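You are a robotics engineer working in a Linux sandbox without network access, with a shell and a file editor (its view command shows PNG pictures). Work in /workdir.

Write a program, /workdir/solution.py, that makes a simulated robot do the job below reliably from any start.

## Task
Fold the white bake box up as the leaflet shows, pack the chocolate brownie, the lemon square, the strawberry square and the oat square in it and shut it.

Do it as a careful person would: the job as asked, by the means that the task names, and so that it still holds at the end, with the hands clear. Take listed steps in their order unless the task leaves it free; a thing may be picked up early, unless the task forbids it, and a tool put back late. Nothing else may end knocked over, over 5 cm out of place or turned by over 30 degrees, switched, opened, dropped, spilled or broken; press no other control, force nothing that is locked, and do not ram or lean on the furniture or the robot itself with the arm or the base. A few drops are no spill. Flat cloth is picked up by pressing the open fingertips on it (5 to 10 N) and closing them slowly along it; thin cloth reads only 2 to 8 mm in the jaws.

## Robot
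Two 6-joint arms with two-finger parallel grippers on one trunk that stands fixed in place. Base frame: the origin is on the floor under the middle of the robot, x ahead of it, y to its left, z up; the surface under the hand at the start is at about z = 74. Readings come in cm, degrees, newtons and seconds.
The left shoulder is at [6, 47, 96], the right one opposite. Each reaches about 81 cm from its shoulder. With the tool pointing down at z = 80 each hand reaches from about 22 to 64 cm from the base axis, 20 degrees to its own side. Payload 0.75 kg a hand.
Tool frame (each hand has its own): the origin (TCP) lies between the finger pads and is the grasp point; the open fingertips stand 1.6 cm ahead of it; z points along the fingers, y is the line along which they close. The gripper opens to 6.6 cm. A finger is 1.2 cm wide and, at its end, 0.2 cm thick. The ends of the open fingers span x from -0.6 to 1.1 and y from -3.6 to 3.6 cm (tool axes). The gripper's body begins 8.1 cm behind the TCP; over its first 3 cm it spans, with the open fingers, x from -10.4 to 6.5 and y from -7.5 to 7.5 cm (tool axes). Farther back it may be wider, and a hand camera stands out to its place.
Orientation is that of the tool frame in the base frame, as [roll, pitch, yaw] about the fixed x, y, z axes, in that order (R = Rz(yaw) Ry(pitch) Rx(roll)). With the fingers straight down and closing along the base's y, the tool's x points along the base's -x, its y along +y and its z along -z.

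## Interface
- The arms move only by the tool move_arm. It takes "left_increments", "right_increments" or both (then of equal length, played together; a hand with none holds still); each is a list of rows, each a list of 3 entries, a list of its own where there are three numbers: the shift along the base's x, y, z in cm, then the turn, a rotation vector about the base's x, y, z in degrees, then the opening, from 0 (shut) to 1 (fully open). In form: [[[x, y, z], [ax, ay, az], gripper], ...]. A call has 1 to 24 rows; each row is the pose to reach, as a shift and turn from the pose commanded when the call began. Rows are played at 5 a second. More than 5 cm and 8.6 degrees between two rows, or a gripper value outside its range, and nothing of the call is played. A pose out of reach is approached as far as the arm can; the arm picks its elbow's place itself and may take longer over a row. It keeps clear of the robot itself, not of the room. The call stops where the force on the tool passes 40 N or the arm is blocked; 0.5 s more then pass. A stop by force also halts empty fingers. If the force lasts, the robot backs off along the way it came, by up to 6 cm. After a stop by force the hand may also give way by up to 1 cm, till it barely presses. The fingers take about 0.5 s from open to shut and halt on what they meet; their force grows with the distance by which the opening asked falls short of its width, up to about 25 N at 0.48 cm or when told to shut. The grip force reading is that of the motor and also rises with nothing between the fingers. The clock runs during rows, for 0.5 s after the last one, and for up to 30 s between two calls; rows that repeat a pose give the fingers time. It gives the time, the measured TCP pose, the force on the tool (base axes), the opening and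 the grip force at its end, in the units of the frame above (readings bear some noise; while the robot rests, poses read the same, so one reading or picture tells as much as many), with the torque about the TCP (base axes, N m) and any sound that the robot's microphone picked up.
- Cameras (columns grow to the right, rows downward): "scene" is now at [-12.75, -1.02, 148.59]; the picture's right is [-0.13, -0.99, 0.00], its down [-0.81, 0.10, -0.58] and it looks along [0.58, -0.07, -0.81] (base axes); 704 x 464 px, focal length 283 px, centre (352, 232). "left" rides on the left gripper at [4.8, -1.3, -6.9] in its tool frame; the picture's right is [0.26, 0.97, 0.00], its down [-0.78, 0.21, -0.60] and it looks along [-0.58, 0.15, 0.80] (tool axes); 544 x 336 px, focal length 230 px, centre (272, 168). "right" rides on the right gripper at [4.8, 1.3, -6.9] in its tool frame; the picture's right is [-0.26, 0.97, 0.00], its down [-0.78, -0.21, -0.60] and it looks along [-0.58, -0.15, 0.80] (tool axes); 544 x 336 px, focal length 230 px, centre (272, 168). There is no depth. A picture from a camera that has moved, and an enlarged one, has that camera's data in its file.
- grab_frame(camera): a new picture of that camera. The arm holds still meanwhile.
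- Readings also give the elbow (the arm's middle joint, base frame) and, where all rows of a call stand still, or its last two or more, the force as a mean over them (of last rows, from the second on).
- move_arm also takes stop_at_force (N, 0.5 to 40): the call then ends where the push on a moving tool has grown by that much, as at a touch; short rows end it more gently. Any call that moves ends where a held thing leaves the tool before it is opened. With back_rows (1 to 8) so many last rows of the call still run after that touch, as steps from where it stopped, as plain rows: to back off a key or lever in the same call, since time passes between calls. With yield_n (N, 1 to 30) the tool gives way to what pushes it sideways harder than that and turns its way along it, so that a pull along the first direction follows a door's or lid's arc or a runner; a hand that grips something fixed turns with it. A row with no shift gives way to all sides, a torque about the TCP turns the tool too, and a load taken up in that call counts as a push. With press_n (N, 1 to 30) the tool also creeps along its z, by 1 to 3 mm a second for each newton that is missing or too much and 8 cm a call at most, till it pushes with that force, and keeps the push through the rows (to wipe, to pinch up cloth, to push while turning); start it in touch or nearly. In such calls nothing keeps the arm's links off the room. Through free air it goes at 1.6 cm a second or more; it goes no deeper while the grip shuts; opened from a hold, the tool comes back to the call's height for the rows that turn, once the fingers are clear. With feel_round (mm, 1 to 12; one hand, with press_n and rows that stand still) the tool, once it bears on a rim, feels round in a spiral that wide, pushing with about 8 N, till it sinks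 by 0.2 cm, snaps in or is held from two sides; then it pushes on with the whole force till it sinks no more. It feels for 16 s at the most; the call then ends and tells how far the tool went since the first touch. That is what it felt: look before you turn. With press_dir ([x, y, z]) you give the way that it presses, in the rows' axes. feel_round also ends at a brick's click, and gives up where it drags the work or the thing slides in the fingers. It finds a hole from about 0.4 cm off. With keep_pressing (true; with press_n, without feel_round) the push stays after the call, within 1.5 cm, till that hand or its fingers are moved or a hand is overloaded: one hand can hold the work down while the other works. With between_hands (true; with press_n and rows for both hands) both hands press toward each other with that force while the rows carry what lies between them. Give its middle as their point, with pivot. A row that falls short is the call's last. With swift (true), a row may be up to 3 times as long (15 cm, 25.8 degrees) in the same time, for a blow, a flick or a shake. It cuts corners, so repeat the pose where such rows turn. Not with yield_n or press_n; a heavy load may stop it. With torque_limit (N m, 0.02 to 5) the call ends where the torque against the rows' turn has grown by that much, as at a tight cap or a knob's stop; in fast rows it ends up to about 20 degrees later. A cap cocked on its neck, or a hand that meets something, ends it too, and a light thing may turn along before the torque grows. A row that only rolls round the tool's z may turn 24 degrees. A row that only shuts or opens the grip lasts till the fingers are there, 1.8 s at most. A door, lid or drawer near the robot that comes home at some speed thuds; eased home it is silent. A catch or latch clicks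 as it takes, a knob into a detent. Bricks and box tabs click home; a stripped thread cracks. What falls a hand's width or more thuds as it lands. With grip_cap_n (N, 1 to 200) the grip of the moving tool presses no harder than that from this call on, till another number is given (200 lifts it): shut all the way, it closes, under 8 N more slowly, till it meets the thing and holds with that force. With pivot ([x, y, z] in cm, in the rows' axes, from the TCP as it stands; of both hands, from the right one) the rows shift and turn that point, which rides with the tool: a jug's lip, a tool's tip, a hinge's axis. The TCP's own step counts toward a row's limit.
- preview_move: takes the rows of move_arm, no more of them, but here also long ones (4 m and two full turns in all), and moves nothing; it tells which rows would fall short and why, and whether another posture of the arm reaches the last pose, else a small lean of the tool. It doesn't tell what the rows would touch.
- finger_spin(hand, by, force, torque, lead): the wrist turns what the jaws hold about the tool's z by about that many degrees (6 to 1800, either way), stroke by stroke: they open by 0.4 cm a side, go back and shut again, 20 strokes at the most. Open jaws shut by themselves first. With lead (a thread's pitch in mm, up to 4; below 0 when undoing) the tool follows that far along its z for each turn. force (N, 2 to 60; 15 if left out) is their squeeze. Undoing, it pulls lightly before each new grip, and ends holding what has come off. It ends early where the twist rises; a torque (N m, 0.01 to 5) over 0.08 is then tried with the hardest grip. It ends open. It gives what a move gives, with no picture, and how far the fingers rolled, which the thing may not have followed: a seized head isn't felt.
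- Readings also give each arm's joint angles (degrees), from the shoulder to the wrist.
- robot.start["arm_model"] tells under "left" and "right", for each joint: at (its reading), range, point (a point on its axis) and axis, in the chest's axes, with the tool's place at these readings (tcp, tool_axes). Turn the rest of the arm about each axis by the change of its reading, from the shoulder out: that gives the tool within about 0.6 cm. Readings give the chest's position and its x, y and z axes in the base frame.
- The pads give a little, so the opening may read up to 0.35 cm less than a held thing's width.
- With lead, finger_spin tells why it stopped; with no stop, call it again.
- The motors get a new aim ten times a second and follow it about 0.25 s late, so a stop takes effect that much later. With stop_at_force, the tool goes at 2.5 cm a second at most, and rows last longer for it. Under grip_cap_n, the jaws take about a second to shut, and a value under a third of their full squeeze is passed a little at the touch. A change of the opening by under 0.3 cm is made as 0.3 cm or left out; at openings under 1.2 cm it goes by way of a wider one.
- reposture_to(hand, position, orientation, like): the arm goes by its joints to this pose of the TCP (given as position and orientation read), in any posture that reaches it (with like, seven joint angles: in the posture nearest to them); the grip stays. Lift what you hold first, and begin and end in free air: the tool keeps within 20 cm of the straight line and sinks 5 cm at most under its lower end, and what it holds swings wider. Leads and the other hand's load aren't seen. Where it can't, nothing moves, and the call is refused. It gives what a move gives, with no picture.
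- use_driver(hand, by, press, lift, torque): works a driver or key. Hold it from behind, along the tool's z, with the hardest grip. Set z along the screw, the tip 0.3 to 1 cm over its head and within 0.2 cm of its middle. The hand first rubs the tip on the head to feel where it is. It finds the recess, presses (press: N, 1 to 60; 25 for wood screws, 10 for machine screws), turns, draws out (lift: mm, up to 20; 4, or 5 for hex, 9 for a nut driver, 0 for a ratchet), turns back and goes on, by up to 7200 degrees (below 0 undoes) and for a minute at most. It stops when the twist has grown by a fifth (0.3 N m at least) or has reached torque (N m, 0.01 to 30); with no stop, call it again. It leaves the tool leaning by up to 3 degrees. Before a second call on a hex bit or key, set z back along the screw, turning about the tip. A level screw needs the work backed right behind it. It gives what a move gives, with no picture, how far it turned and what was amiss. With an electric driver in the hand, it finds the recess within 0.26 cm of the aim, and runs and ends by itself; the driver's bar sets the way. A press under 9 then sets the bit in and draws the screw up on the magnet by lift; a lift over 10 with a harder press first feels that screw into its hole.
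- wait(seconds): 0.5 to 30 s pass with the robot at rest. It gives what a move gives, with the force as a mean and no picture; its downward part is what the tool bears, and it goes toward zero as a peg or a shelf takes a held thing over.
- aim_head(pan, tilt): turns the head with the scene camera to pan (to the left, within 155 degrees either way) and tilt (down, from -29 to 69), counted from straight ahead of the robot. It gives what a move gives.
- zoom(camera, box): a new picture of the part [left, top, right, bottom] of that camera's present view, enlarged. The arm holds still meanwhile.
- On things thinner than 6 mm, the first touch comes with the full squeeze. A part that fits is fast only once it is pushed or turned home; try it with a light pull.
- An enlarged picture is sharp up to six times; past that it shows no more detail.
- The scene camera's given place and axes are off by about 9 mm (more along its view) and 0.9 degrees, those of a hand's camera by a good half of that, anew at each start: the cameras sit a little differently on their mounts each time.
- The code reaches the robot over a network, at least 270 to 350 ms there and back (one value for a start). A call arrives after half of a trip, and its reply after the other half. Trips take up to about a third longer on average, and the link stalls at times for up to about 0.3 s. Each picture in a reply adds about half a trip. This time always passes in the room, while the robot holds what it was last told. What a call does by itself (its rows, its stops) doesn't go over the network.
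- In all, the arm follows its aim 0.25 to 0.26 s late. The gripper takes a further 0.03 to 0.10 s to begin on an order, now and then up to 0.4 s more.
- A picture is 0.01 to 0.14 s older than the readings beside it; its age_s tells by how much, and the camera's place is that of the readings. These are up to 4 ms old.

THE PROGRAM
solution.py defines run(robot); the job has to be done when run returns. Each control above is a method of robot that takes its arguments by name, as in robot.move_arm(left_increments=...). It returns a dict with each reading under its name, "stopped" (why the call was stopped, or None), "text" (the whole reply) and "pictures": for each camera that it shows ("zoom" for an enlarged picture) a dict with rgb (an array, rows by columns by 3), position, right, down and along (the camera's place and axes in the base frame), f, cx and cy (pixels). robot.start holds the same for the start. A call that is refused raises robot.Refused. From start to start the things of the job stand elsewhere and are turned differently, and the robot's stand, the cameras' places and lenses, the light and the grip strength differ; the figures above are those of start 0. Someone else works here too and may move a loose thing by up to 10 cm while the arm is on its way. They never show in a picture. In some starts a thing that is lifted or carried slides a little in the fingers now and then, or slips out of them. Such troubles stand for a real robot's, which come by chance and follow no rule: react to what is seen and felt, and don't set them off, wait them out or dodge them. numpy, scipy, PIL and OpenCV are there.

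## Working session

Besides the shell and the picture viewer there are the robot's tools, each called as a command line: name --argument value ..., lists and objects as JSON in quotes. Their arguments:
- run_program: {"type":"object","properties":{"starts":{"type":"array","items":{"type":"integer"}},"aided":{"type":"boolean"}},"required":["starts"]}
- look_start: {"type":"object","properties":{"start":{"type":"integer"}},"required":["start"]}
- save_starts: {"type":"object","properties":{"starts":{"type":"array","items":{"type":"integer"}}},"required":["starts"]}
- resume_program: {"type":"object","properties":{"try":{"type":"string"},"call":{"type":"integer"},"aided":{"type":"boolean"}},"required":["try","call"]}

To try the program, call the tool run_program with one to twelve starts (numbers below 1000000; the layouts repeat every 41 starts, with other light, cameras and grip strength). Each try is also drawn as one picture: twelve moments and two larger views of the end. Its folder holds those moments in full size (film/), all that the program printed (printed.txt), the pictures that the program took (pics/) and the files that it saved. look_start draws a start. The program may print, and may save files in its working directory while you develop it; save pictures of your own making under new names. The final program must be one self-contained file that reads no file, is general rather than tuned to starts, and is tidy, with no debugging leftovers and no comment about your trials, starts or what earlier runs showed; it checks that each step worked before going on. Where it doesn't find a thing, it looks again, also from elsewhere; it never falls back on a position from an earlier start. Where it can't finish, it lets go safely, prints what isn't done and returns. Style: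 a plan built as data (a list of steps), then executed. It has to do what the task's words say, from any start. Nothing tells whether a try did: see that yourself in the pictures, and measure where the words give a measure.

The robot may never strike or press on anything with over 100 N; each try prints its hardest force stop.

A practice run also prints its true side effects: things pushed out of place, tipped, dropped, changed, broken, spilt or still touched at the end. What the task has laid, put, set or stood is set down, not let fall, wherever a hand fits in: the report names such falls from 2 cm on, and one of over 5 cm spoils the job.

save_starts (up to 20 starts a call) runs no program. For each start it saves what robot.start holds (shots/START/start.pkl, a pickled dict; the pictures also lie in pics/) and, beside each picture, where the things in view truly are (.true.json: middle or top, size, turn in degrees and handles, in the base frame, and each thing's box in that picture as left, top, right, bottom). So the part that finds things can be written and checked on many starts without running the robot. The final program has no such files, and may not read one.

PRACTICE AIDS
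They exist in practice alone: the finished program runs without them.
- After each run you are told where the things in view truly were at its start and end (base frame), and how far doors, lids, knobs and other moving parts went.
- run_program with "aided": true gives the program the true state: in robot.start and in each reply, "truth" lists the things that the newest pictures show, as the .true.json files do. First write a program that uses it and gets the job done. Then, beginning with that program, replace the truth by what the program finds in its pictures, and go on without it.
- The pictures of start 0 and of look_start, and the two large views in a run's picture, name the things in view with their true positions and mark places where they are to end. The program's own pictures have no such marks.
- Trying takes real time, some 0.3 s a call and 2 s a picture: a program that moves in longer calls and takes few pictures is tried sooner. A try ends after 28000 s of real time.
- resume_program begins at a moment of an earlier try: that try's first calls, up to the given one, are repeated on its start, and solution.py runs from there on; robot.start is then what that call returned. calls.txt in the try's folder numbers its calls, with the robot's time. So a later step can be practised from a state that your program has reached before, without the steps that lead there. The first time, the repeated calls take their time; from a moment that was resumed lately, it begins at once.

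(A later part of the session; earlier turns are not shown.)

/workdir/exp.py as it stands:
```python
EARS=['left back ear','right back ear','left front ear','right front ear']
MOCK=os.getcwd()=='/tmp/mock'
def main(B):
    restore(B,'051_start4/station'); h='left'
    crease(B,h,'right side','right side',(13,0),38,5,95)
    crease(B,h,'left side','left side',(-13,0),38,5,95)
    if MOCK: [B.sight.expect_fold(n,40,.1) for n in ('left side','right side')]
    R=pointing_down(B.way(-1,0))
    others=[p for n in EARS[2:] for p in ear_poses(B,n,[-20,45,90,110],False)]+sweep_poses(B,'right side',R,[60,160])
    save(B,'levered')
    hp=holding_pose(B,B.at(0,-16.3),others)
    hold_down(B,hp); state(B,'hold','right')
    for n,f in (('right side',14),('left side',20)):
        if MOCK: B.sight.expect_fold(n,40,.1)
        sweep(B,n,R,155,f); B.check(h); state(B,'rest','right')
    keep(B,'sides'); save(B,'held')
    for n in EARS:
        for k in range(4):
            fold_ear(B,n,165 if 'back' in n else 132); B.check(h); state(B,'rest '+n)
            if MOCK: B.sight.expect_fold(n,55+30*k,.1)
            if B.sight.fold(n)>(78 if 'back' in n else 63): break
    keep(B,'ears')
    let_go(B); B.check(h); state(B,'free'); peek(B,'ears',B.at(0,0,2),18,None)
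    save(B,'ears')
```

```bash
cd /workdir; wc -l src/*.py exp.py; cat mk.sh last.sh
```

```text
  159 src/a_base.py
  104 src/b_box.py
  244 src/c_sight.py
  192 src/d_rig.py
   94 src/dev.py
  170 src/e_work.py
  227 src/f_fold.py
   24 exp.py
 1214 total
#!/bin/bash
cd /workdir; cat src/[a-z]_*.py src/dev.py ${1:-exp.py} > solution.py; python3 -m py_compile solution.py
#!/bin/bash
d=$(ls -dt /workdir/runs/* | head -1); echo $d; cat $d/log.txt; tail -5 $d/printed.txt
```

```bash
cd /workdir; cat src/a_base.py src/b_box.py src/d_rig.py
```

```text
"""Fold the white bake box, pack the four cakes in it and shut it.

Lengths are in cm, forces in N, joint values and rotation vectors in radians,
all other angles in degrees.
"""
from contextlib import suppress
from dataclasses import dataclass, field, replace

import cv2
import numpy as np
from scipy.spatial.transform import Rotation

TABLE = 74.0
UP = np.array([0.0, 0.0, 1.0])


class Trouble(Exception):
    """A step has not worked."""


# --------------------------------------------------------------------------
# Rotations
# --------------------------------------------------------------------------

def unit(v):
    return v / (np.linalg.norm(v, axis=-1, keepdims=True) + 1e-12)


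def rotation(vector):
    return Rotation.from_rotvec(vector).as_matrix()


def rotation_vector(R):
    return Rotation.from_matrix(R).as_rotvec()


def turn(axis, degrees):
    return rotation(unit(np.asarray(axis, float)) * np.radians(degrees))


def angle_between(A, B):
    return np.degrees(np.linalg.norm(rotation_vector(A @ B.T)))


def about_y(a):
    c, s = np.cos(a), np.sin(a)
    return np.array([[c, 0, s], [0, 1, 0], [-s, 0, c]])


def about_z(a):
    c, s = np.cos(a), np.sin(a)
    return np.array([[c, -s, 0], [s, c, 0], [0, 0, 1]])


def heading(degrees):
    return about_z(np.radians(degrees))[:, 0]


def bearing(v):
    return np.degrees(np.arctan2(v[1], v[0]))


def pointing_down(closing):
    """The tool's axes with the fingers straight down and closing along a level direction."""
    return np.column_stack([np.cross(UP, closing), closing, -UP])


def leaning(toward, degrees):
    """The turn that carries the wrist over toward a level direction."""
    return turn(np.cross(UP, toward), degrees)


# --------------------------------------------------------------------------
# The arms
# --------------------------------------------------------------------------

SIDE = {"left": 1, "right": -1}
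UPPER_ARM, ELBOW_OFFSET, FOREARM, HAND = 30.585, np.radians(11.23), 30.0, 19.97
JOINT_LOW = np.radians([-175, -104, 2, -175, -105, -175])
JOINT_HIGH = np.radians([175, 70, 178, 175, 126, 175])
FULL_GAP = 6.6


def shoulder(hand):
    return np.array([6.0, 47.0 * SIDE[hand], 96.0])


def chain(hand, q):
    """The TCP, the tool's axes, and each joint's axis and a point on it."""
    s, root = SIDE[hand], shoulder(hand)
    waist = about_z(-s * q[0])
    elbow = root + waist @ about_y(q[1] + ELBOW_OFFSET)[:, 2] * UPPER_ARM
    forearm = waist @ about_y(q[1] + q[2])
    wrist = elbow + forearm[:, 2] * FOREARM
    rolled = forearm @ about_z(-s * q[3])
    R = rolled @ about_y(q[4]) @ about_z(-s * q[5])
    axes = np.array([-s * UP, waist[:, 1], waist[:, 1], -s * forearm[:, 2], rolled[:, 1], -s * R[:, 2]])
    return wrist + R[:, 2] * HAND, R, axes, np.array([root, root, elbow, wrist, wrist, wrist])


def forward(hand, q):
    return chain(hand, q)[:2]


def inverse(hand, p, R, near=np.array([0, 0, 0, 0, 1.5, 0])):
    """The joint values for a tool pose, with the elbow up and the wrist nearest to a posture."""
    s, d = SIDE[hand], p - R[:, 2] * HAND - shoulder(hand)
    span = np.clip(np.linalg.norm(d), 1.0, UPPER_ARM + FOREARM - 1e-3)
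    slope = np.arctan2(np.hypot(d[0], d[1]), d[2])
    q1 = -s * np.arctan2(d[1], d[0])
    q2 = slope - np.arccos((UPPER_ARM ** 2 + span ** 2 - FOREARM ** 2) / (2 * UPPER_ARM * span)) - ELBOW_OFFSET
    q3 = slope + np.arccos((FOREARM ** 2 + span ** 2 - UPPER_ARM ** 2) / (2 * FOREARM * span)) - q2
    M = (about_z(-s * q1) @ about_y(q2 + q3)).T @ R
    bend, roll, spin = np.arccos(np.clip(M[2, 2], -1, 1)), np.arctan2(M[1, 2], M[0, 2]), np.arctan2(M[2, 1], -M[2, 0])
    wrists = np.array([[-s * roll, bend, -s * spin], [-s * (roll + np.pi), -bend, -s * (spin + np.pi)]])
    change = (wrists - near[3:] + np.pi) % (2 * np.pi) - np.pi
    return np.r_[q1, q2, q3, near[3:] + change[np.argmin(np.abs(change).sum(1))]]


def gravity_torques(hand, q):
    """What the links' weight puts on each joint, in N m."""
    tcp, _, axes, points = chain(hand, q)
    root, elbow, wrist = points[1:4]
    links = [(0.79, root + 0.7 * (elbow - root), 2), (0.32, elbow + 0.35 * (wrist - elbow), 3),
             (0.41, elbow + 0.83 * (wrist - elbow), 4), (0.115, wrist + 0.23 * (tcp - wrist), 5),
             (0.6, wrist + 0.65 * (tcp - wrist), 6)]
    torques = np.zeros(6)
    for mass, middle, joints in links:
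        torques[:joints] -= 0.0981 * mass * np.cross(axes, middle - points)[:joints, 2]
    return torques


def fingertip(side, width):
    """A fingertip (side -1 or 1), or the point between them (0), in the tool's frame."""
    return np.array([0.25, side * width / 2, 1.6])


def hand_spheres(hand, width):
    """Balls (x, y, z, radius) that fill the gripper above its fingers, in the tool's frame."""
    balls = [(0, y, -9.8, 2.5) for y in (-5.4, -2.7, 0, 2.7, 5.4)]
    balls += [(0.2, s * (width / 2 + 1.3), -5.6, 2.4) for s in (-1, 1)]
    balls += [(0, 0, -13, 4), (0, 0, -16.5, 3.6), (0, 0, -20, 3.8), (-7.8, 0, -10.6, 3.2), (-4.2, 0, -12.5, 2.4),
              (5.0, -1.3 * SIDE[hand], -7.4, 1.8)]
    return np.array(balls, float)


def finger_spheres(width):
    return np.array([(0.25, s * (width / 2 + 0.5 * r), z, r) for s in (-1, 1)
                     for z, r in ((1.0, 0.6), (-0.2, 1.0), (-1.7, 1.5), (-3.4, 2.0))])


def arm_spheres(hand, q, width):
    """Balls that fill a whole arm, in the base frame; the fingers' eight come first."""
    tcp, R, _, points = chain(hand, q)
    balls = np.vstack([finger_spheres(width), hand_spheres(hand, width)])
    balls[:, :3] = balls[:, :3] @ R.T + tcp
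    links = [np.c_[np.linspace(a, b, 8), np.full(8, r)] for a, b, r in ((*points[2:4], 4.0), (*points[1:3], 5.0))]
    return np.vstack([balls, *links])


# --------------------------------------------------------------------------
# The box: x runs across it, y from its front to the lid, the origin lies
# under the middle of its floor
# --------------------------------------------------------------------------

CARD = 0.3


@dataclass
class Panel:
    """A part of the flat blank."""
    parent: str     # the panel that it hangs on
    crease: tuple   # the middle of that crease
    out: tuple      # the way from the crease to the panel's far edge
    outline: list
    cut: list       # which sides of the outline are cut edges

    def __post_init__(self):
        self.crease, self.out = np.array([*self.crease, 0.0]), np.array([*self.out, 0.0])
        self.outline = np.array(self.outline, float)
        self.axis = np.cross(self.out, UP)
        self.length = ((self.outline - self.crease[:2]) @ self.out[:2]).max()
        self.hull = cv2.convexHull(np.float32(self.outline))[:, 0].astype(float)

    def beyond(self, points):
        """How far points of the panel's plane lie outside it; less than zero inside."""
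        out = unit(np.roll(self.hull, -1, 0) - self.hull)[:, ::-1] * [1, -1]
        return ((points[:, None, :2] - self.hull) * out).sum(2).max(1)


def blank_panels():
    def whole(half):
        return half + [(-x, y) for x, y in half[::-1]]

    inner = [(7.9, -14.25), (7.65, -18.9), (6.2, -18.9), (6.0, -19.2), (3.0, -19.2), (2.8, -18.9)]
    panels = {
        "floor": Panel(None, (0, 0), (0, 1), whole([(8.15, -8.65), (8.15, 8.65)]), []),
        "front wall": Panel("floor", (0, -8.65), (0, -1), whole([(8.3, -8.65), (8.3, -13.55)]), [0, 2]),
        "wall top": Panel("front wall", (0, -13.55), (0, -1), whole([(7.9, -13.55), (7.9, -14.25)]), []),
        "inner wall": Panel("wall top", (0, -14.25), (0, -1), whole(inner), [0, 1, 3, 5, 7, 9, 10]),
        "back wall": Panel("floor", (0, 8.65), (0, 1), whole([(8.15, 8.65), (8.15, 13.65)]), [0, 2]),
        "lid": Panel("back wall", (0, 13.65), (0, 1), whole([(7.75, 13.65), (7.75, 29.95)]), []),
        "lid flap": Panel("lid", (0, 29.95), (0, 1), whole([(7.25, 29.95), (6.05, 34.05)]), [0, 1, 2]),
    }
    side = [(8.15, -8.4), (13, -8.4), (13, 8.4), (8.15, 8.4)]
    front_ear = [(8.5, -8.4), (8.5, -14.25), (11.9, -14.25), (12.85, -12.2), (12.85, -8.4)]
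    back_ear = [(8.5, 8.4), (8.5, 14.1), (11.9, 14.1), (12.85, 12.1), (12.85, 8.4)]
    wing = [(7.75, 14.3), (8.6, 14.4), (9.3, 14.9), (10.3, 15.9), (11.8, 18.8), (11.8, 27.7), (7.75, 29.3)]
    for name, s in (("left", -1), ("right", 1)):
        flip = np.array([s, 1])
        panels[f"{name} side"] = Panel("floor", (8.15 * s, 0), (s, 0), side * flip, [1])
        panels[f"{name} front ear"] = Panel(f"{name} side", (10.7 * s, -8.4), (0, -1), front_ear * flip, [0, 1, 2, 3])
        panels[f"{name} back ear"] = Panel(f"{name} side", (10.7 * s, 8.4), (0, 1), back_ear * flip, [0, 1, 2, 3])
        panels[f"{name} lid wing"] = Panel("lid", (7.75 * s, 23.2), (s, 0), wing * flip, [2, 3, 4, 5])
    return panels


def cut_edge_points(spacing=0.35):
    """Points along the blank's cut edges and slots: place, outward direction and panel number."""
    points = []
    for number, panel in enumerate(PANELS.values()):
        for k in panel.cut:
            a, b = panel.outline[k], panel.outline[(k + 1) % len(panel.outline)]
            length = np.linalg.norm(b - a)
            out = np.array([b[1] - a[1], a[0] - b[0]]) / length
            out *= np.sign(out @ (a - panel.outline.mean(0)))
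            for u in np.linspace(0.2, length - 0.2, max(2, int(length / spacing))):
                points.append((*(a + (b - a) * u / length), 0, *out, 0, number))
    for x in np.arange(3.0, 6.1, spacing):
        points += [(s * x, y, 0, 0, out, 0, 0) for s in (-1, 1) for y, out in ((-7.7, -1), (-8.15, 1))]
    points = np.array(points)
    return points[:, :3], points[:, 3:6], points[:, 6].astype(int)


def lineage(name):
    return [name] + lineage(PANELS[name].parent) if name else []


PANELS = blank_panels()
NUMBER = {name: k for k, name in enumerate(PANELS)}
CARRIES = np.array([[other in lineage(name) for other in PANELS] for name in PANELS])
EDGE_POINT, EDGE_OUT, EDGE_PANEL = cut_edge_points()


def panel_frames(folds):
    """Each panel's turn and shift from the flat blank's mid-plane into the box's frame."""
    R, t = np.tile(np.eye(3), (len(PANELS), 1, 1)), np.tile(UP * CARD / 2, (len(PANELS), 1))
    bends = rotation(np.array([p.axis for p in PANELS.values()]) * np.radians(folds)[:, None])
    for k, panel in enumerate(PANELS.values()):
        if panel.parent:
            j = NUMBER[panel.parent]
            R[k], t[k] = R[j] @ bends[k], t[j] + R[j] @ (panel.crease - bends[k] @ panel.crease)
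    return R, t


def hidden_by_panels(points, owners, eye, frames):
    hidden = np.zeros(len(points), bool)
    for k, (panel, R, t) in enumerate(zip(PANELS.values(), *frames)):
        a, b = (eye - t) @ R, (points - t) @ R
        crossing = np.flatnonzero((a[2] * b[:, 2] < 0) & (owners != k))
        at = a[:2] + (b[crossing, :2] - a[:2]) * (a[2] / (a[2] - b[crossing, 2]))[:, None]
        hidden[crossing] |= panel.beyond(at) < 0
    return hidden

# --------------------------------------------------------------------------
# Moving the arms
# --------------------------------------------------------------------------

STIFFNESS = np.array([155, 286, 450, 68, 76, 40])        # of the joints, N m per radian
FRICTION = np.array([0.13, 0.45, 0.42, 0.15, 0.2, 0.12])  # how far they lag, degrees


@dataclass
class Pose:
    """Where a fingertip (side -1 or 1) or the point between the two (0) is to be."""
    tip: np.ndarray
    R: np.ndarray
    gap: float = FULL_GAP   # the opening that is asked for
    side: int = 0
    width: float = None     # the opening to expect, where the fingers meet something
    push: np.ndarray = field(default_factory=lambda: np.zeros(3))

    @property
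    def opening(self):
        return self.gap if self.width is None else self.width

    @property
    def tcp(self):
        return self.tip - self.R @ fingertip(self.side, self.opening)

    def but(self, **changes):
        return replace(self, **changes)

    def shifted(self, by):
        return replace(self, tip=self.tip + by)

    def toward(self, goal, share):
        """The pose that share of the way to the goal; the goal's fingertip goes straight."""
        def blend(a, b):
            return a + (b - a) * share

        start = self.tcp + self.R @ fingertip(goal.side, self.opening)
        gap = blend(self.gap, goal.gap) if self.gap and goal.gap else goal.gap
        return Pose(blend(start, goal.tip), rotation(rotation_vector(goal.R @ self.R.T) * share) @ self.R, gap,
                    goal.side, blend(self.opening, goal.opening), blend(self.push, goal.push))


class Arm:
    """One arm's readings and commands. Commands lead the wanted pose by what the joints lag and sag."""

    def __init__(self, hand, sight, reply):
        self.hand, self.sight = hand, sight
        self.direction, self.extra, self.trim = np.zeros(6), np.zeros(6), np.zeros((2, 6))
        self.read(reply)
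        self.anchor(FULL_GAP)

    def read(self, reply):
        R = Rotation.from_euler("xyz", reply[f"{self.hand}_orientation"], degrees=True).as_matrix()
        joints = np.radians(np.delete(reply[f"{self.hand}_joint angles"], 2))
        self.q_read = inverse(self.hand, np.array(reply[f"{self.hand}_position"]), R, joints)
        self.width, self.grip = reply[f"{self.hand}_width"], reply[f"{self.hand}_gripper_force"]
        self.force = np.array(reply[f"{self.hand}_ft_force"])

    @property
    def q(self):
        return self.q_read + self.sight.offsets(self.hand)

    def now(self, side=0):
        tcp, R = forward(self.hand, self.q)
        return Pose(tcp + R @ fingertip(side, self.width), R, self.width, side)

    def anchor(self, gap):
        """Start anew from where the arm stands, when its last command is not known."""
        self.wanted, self.q_wanted, self.adrift = self.now().but(gap=gap, width=self.width), self.q, True
        self.command = forward(self.hand, self.q_read)

    def command_for(self, pose):
        """The TCP pose to command next in order to come to a pose."""
        q = inverse(self.hand, pose.tcp, pose.R, self.q_wanted)
        reversal = 0.005 if pose.push.any() else 0.0005
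        direction = np.clip(self.direction + (q - self.q_wanted) / reversal, -1, 1)
        self.direction, self.extra = direction, self.extra * (direction * self.direction > 0)
        self.wanted, self.q_wanted = pose, q
        weight, (_, _, axes, points) = gravity_torques(self.hand, q), chain(self.hand, q)
        load = np.cross(axes, (pose.tip - points) / 100) @ pose.push
        lag = np.radians(FRICTION + [0, 0.09 * abs(weight - load)[1], 0, 0, 0, 0]) + self.trim[0]
        lag *= np.interp(np.linalg.norm(pose.push), [0, 12], [1, 0.35])
        lead = lag * self.direction + self.trim[1] + self.extra + (load - weight) / STIFFNESS
        lead[1] += np.radians(0.075 * (weight[1] - 5.6))
        return forward(self.hand, q - self.sight.offsets(self.hand) + lead)

    def learn(self, q_before):
        """After a move through free air, correct the lead by a part of what was missed."""
        moved = abs(self.q - q_before) > np.radians(1.0)
        self.trim += 0.15 * moved * np.clip(self.q_wanted - self.q, -0.01, 0.01) * [self.direction, np.ones(6)]

    def make_up(self):
        """Let the next command make up for what the joints have missed."""
        missed = self.q_wanted - self.q
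        self.extra = (self.extra + missed) * (missed * self.direction > 0)
        self.q_wanted = self.q

    def side_force(self):
        """The force across the fingers, told from how far the wrist is bent out of its command."""
        q, (tcp, R, axes, points) = self.q_read, chain(self.hand, self.q)
        bent = inverse(self.hand, *self.command, q) - q - np.radians(FRICTION) * self.direction - self.trim[1]
        torques = STIFFNESS * bent + gravity_torques(self.hand, self.q)
        levers = np.cross(axes, (tcp + R @ fingertip(0, 0) - points) / 100)
        return -np.linalg.solve([levers[3], levers[4], R[:, 2]], [torques[3], torques[4], 0])


class Rig:
    """The robot's controls, in true coordinates."""

    def __init__(self, robot):
        self.robot, self.sight, self.reply = robot, Sight(), robot.start
        self.arms = {hand: Arm(hand, self.sight, robot.start) for hand in SIDE}

    def take(self, reply):
        self.reply = reply
        for arm in self.arms.values():
            arm.read(reply)
        return reply

    def shot(self, hand=None):
        camera = hand or "scene"
        return Shot(self.robot.grab_frame(camera=camera)["pictures"][camera], hand, self.arms)

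    def close_up(self, overview, points):
        """An enlarged scene picture that shows these points."""
        R, p = self.sight.camera(overview)
        uv, size = overview.pixels((points - p) @ R), np.array(overview.grey.shape[::-1])
        half = size * min(0.5, max(((uv.max(0) - uv.min(0)) / 2 + 6) / size))
        middle = np.clip((uv.max(0) + uv.min(0)) / 2, half, size - half)
        reply = self.robot.zoom(camera="scene", box=[*(middle - half), *(middle + half)])
        return Shot(reply["pictures"]["zoom"], None, self.arms)

    def settle(self, hand):
        """Make an arm's commanded pose known again. It has to be in free air."""
        arm = self.arms[hand]
        if arm.adrift:
            p, R = forward(hand, arm.q_read)
            angles = Rotation.from_matrix(R).as_euler("xyz", degrees=True)
            self.take(self.robot.reposture_to(hand=hand, position=list(p), orientation=list(angles),
                                              like=self.reply[f"{hand}_joint angles"]))
            arm.anchor(arm.wanted.gap)
            arm.command, arm.adrift = (p, R), False

    def move(self, paths, step=2.5, spin=6.0, jaw=3.0, hold=1, free=False, **options):
        """Take one or both hands through lists of poses.

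        A row shifts by at most step, turns by at most spin and changes the opening by at most jaw.
        """
        arms = [self.arms[hand] for hand in paths]
        before, rows = [arm.q for arm in arms], [[(*arm.command, None) for arm in arms]]
        for goals in zip(*paths.values()):
            starts = [arm.wanted for arm in arms]
            count = max(max(np.linalg.norm(a.tcp - b.tcp) / step, angle_between(a.R, b.R) / spin,
                            abs(a.opening - b.opening) / jaw, np.linalg.norm(a.push - b.push) / 8, 0.1)
                        for a, b in zip(starts, goals))
            for share in np.linspace(0, 1, int(np.ceil(count)) + 1)[1:]:
                poses = [a.toward(b, share) for a, b in zip(starts, goals)]
                rows += self.split(rows[-1], [(*arm.command_for(pose), pose.gap) for arm, pose in zip(arms, poses)])
            for arm, goal in zip(arms, goals):
                arm.wanted = goal
        rows = rows[1:] + rows[-1:] * hold
        for first in range(0, len(rows), 24):
            self.play(arms, rows[first:first + 24], options)
        if free:
            for arm, q in zip(arms, before):
                arm.learn(q)

    @staticmethod
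    def split(last, row):
        """Rows that lead on to the given one within the limits of a row."""
        count = int(np.ceil(max(max(np.linalg.norm(b[0] - a[0]) / 4.9, angle_between(a[1], b[1]) / 8.4, 0.1)
                                for a, b in zip(last, row))))
        return [[(a[0] + (b[0] - a[0]) * u, rotation(rotation_vector(b[1] @ a[1].T) * u) @ a[1], b[2])
                 for a, b in zip(last, row)] for u in np.linspace(0, 1, count + 1)[1:]]

    def play(self, arms, rows, options):
        increments = {}
        for arm, own in zip(arms, zip(*rows)):
            p0, R0 = arm.command
            increments[f"{arm.hand}_increments"] = [
                [list(p - p0), list(np.degrees(rotation_vector(R @ R0.T))), float(np.clip(gap / FULL_GAP, 0, 1))]
                for p, R, gap in own]
            arm.command = own[-1][:2]
        reply = self.take(self.robot.move_arm(**increments, **options))
        if reply["stopped"] or "as far as" in reply["text"]:
            for arm, (_, _, gap) in zip(arms, rows[-1]):
                arm.anchor(gap)
                arm.adrift = "is now the measured one" not in reply["text"]
            raise Trouble(f"a move ended early ({reply['stopped'] or 'out of reach'})")
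```

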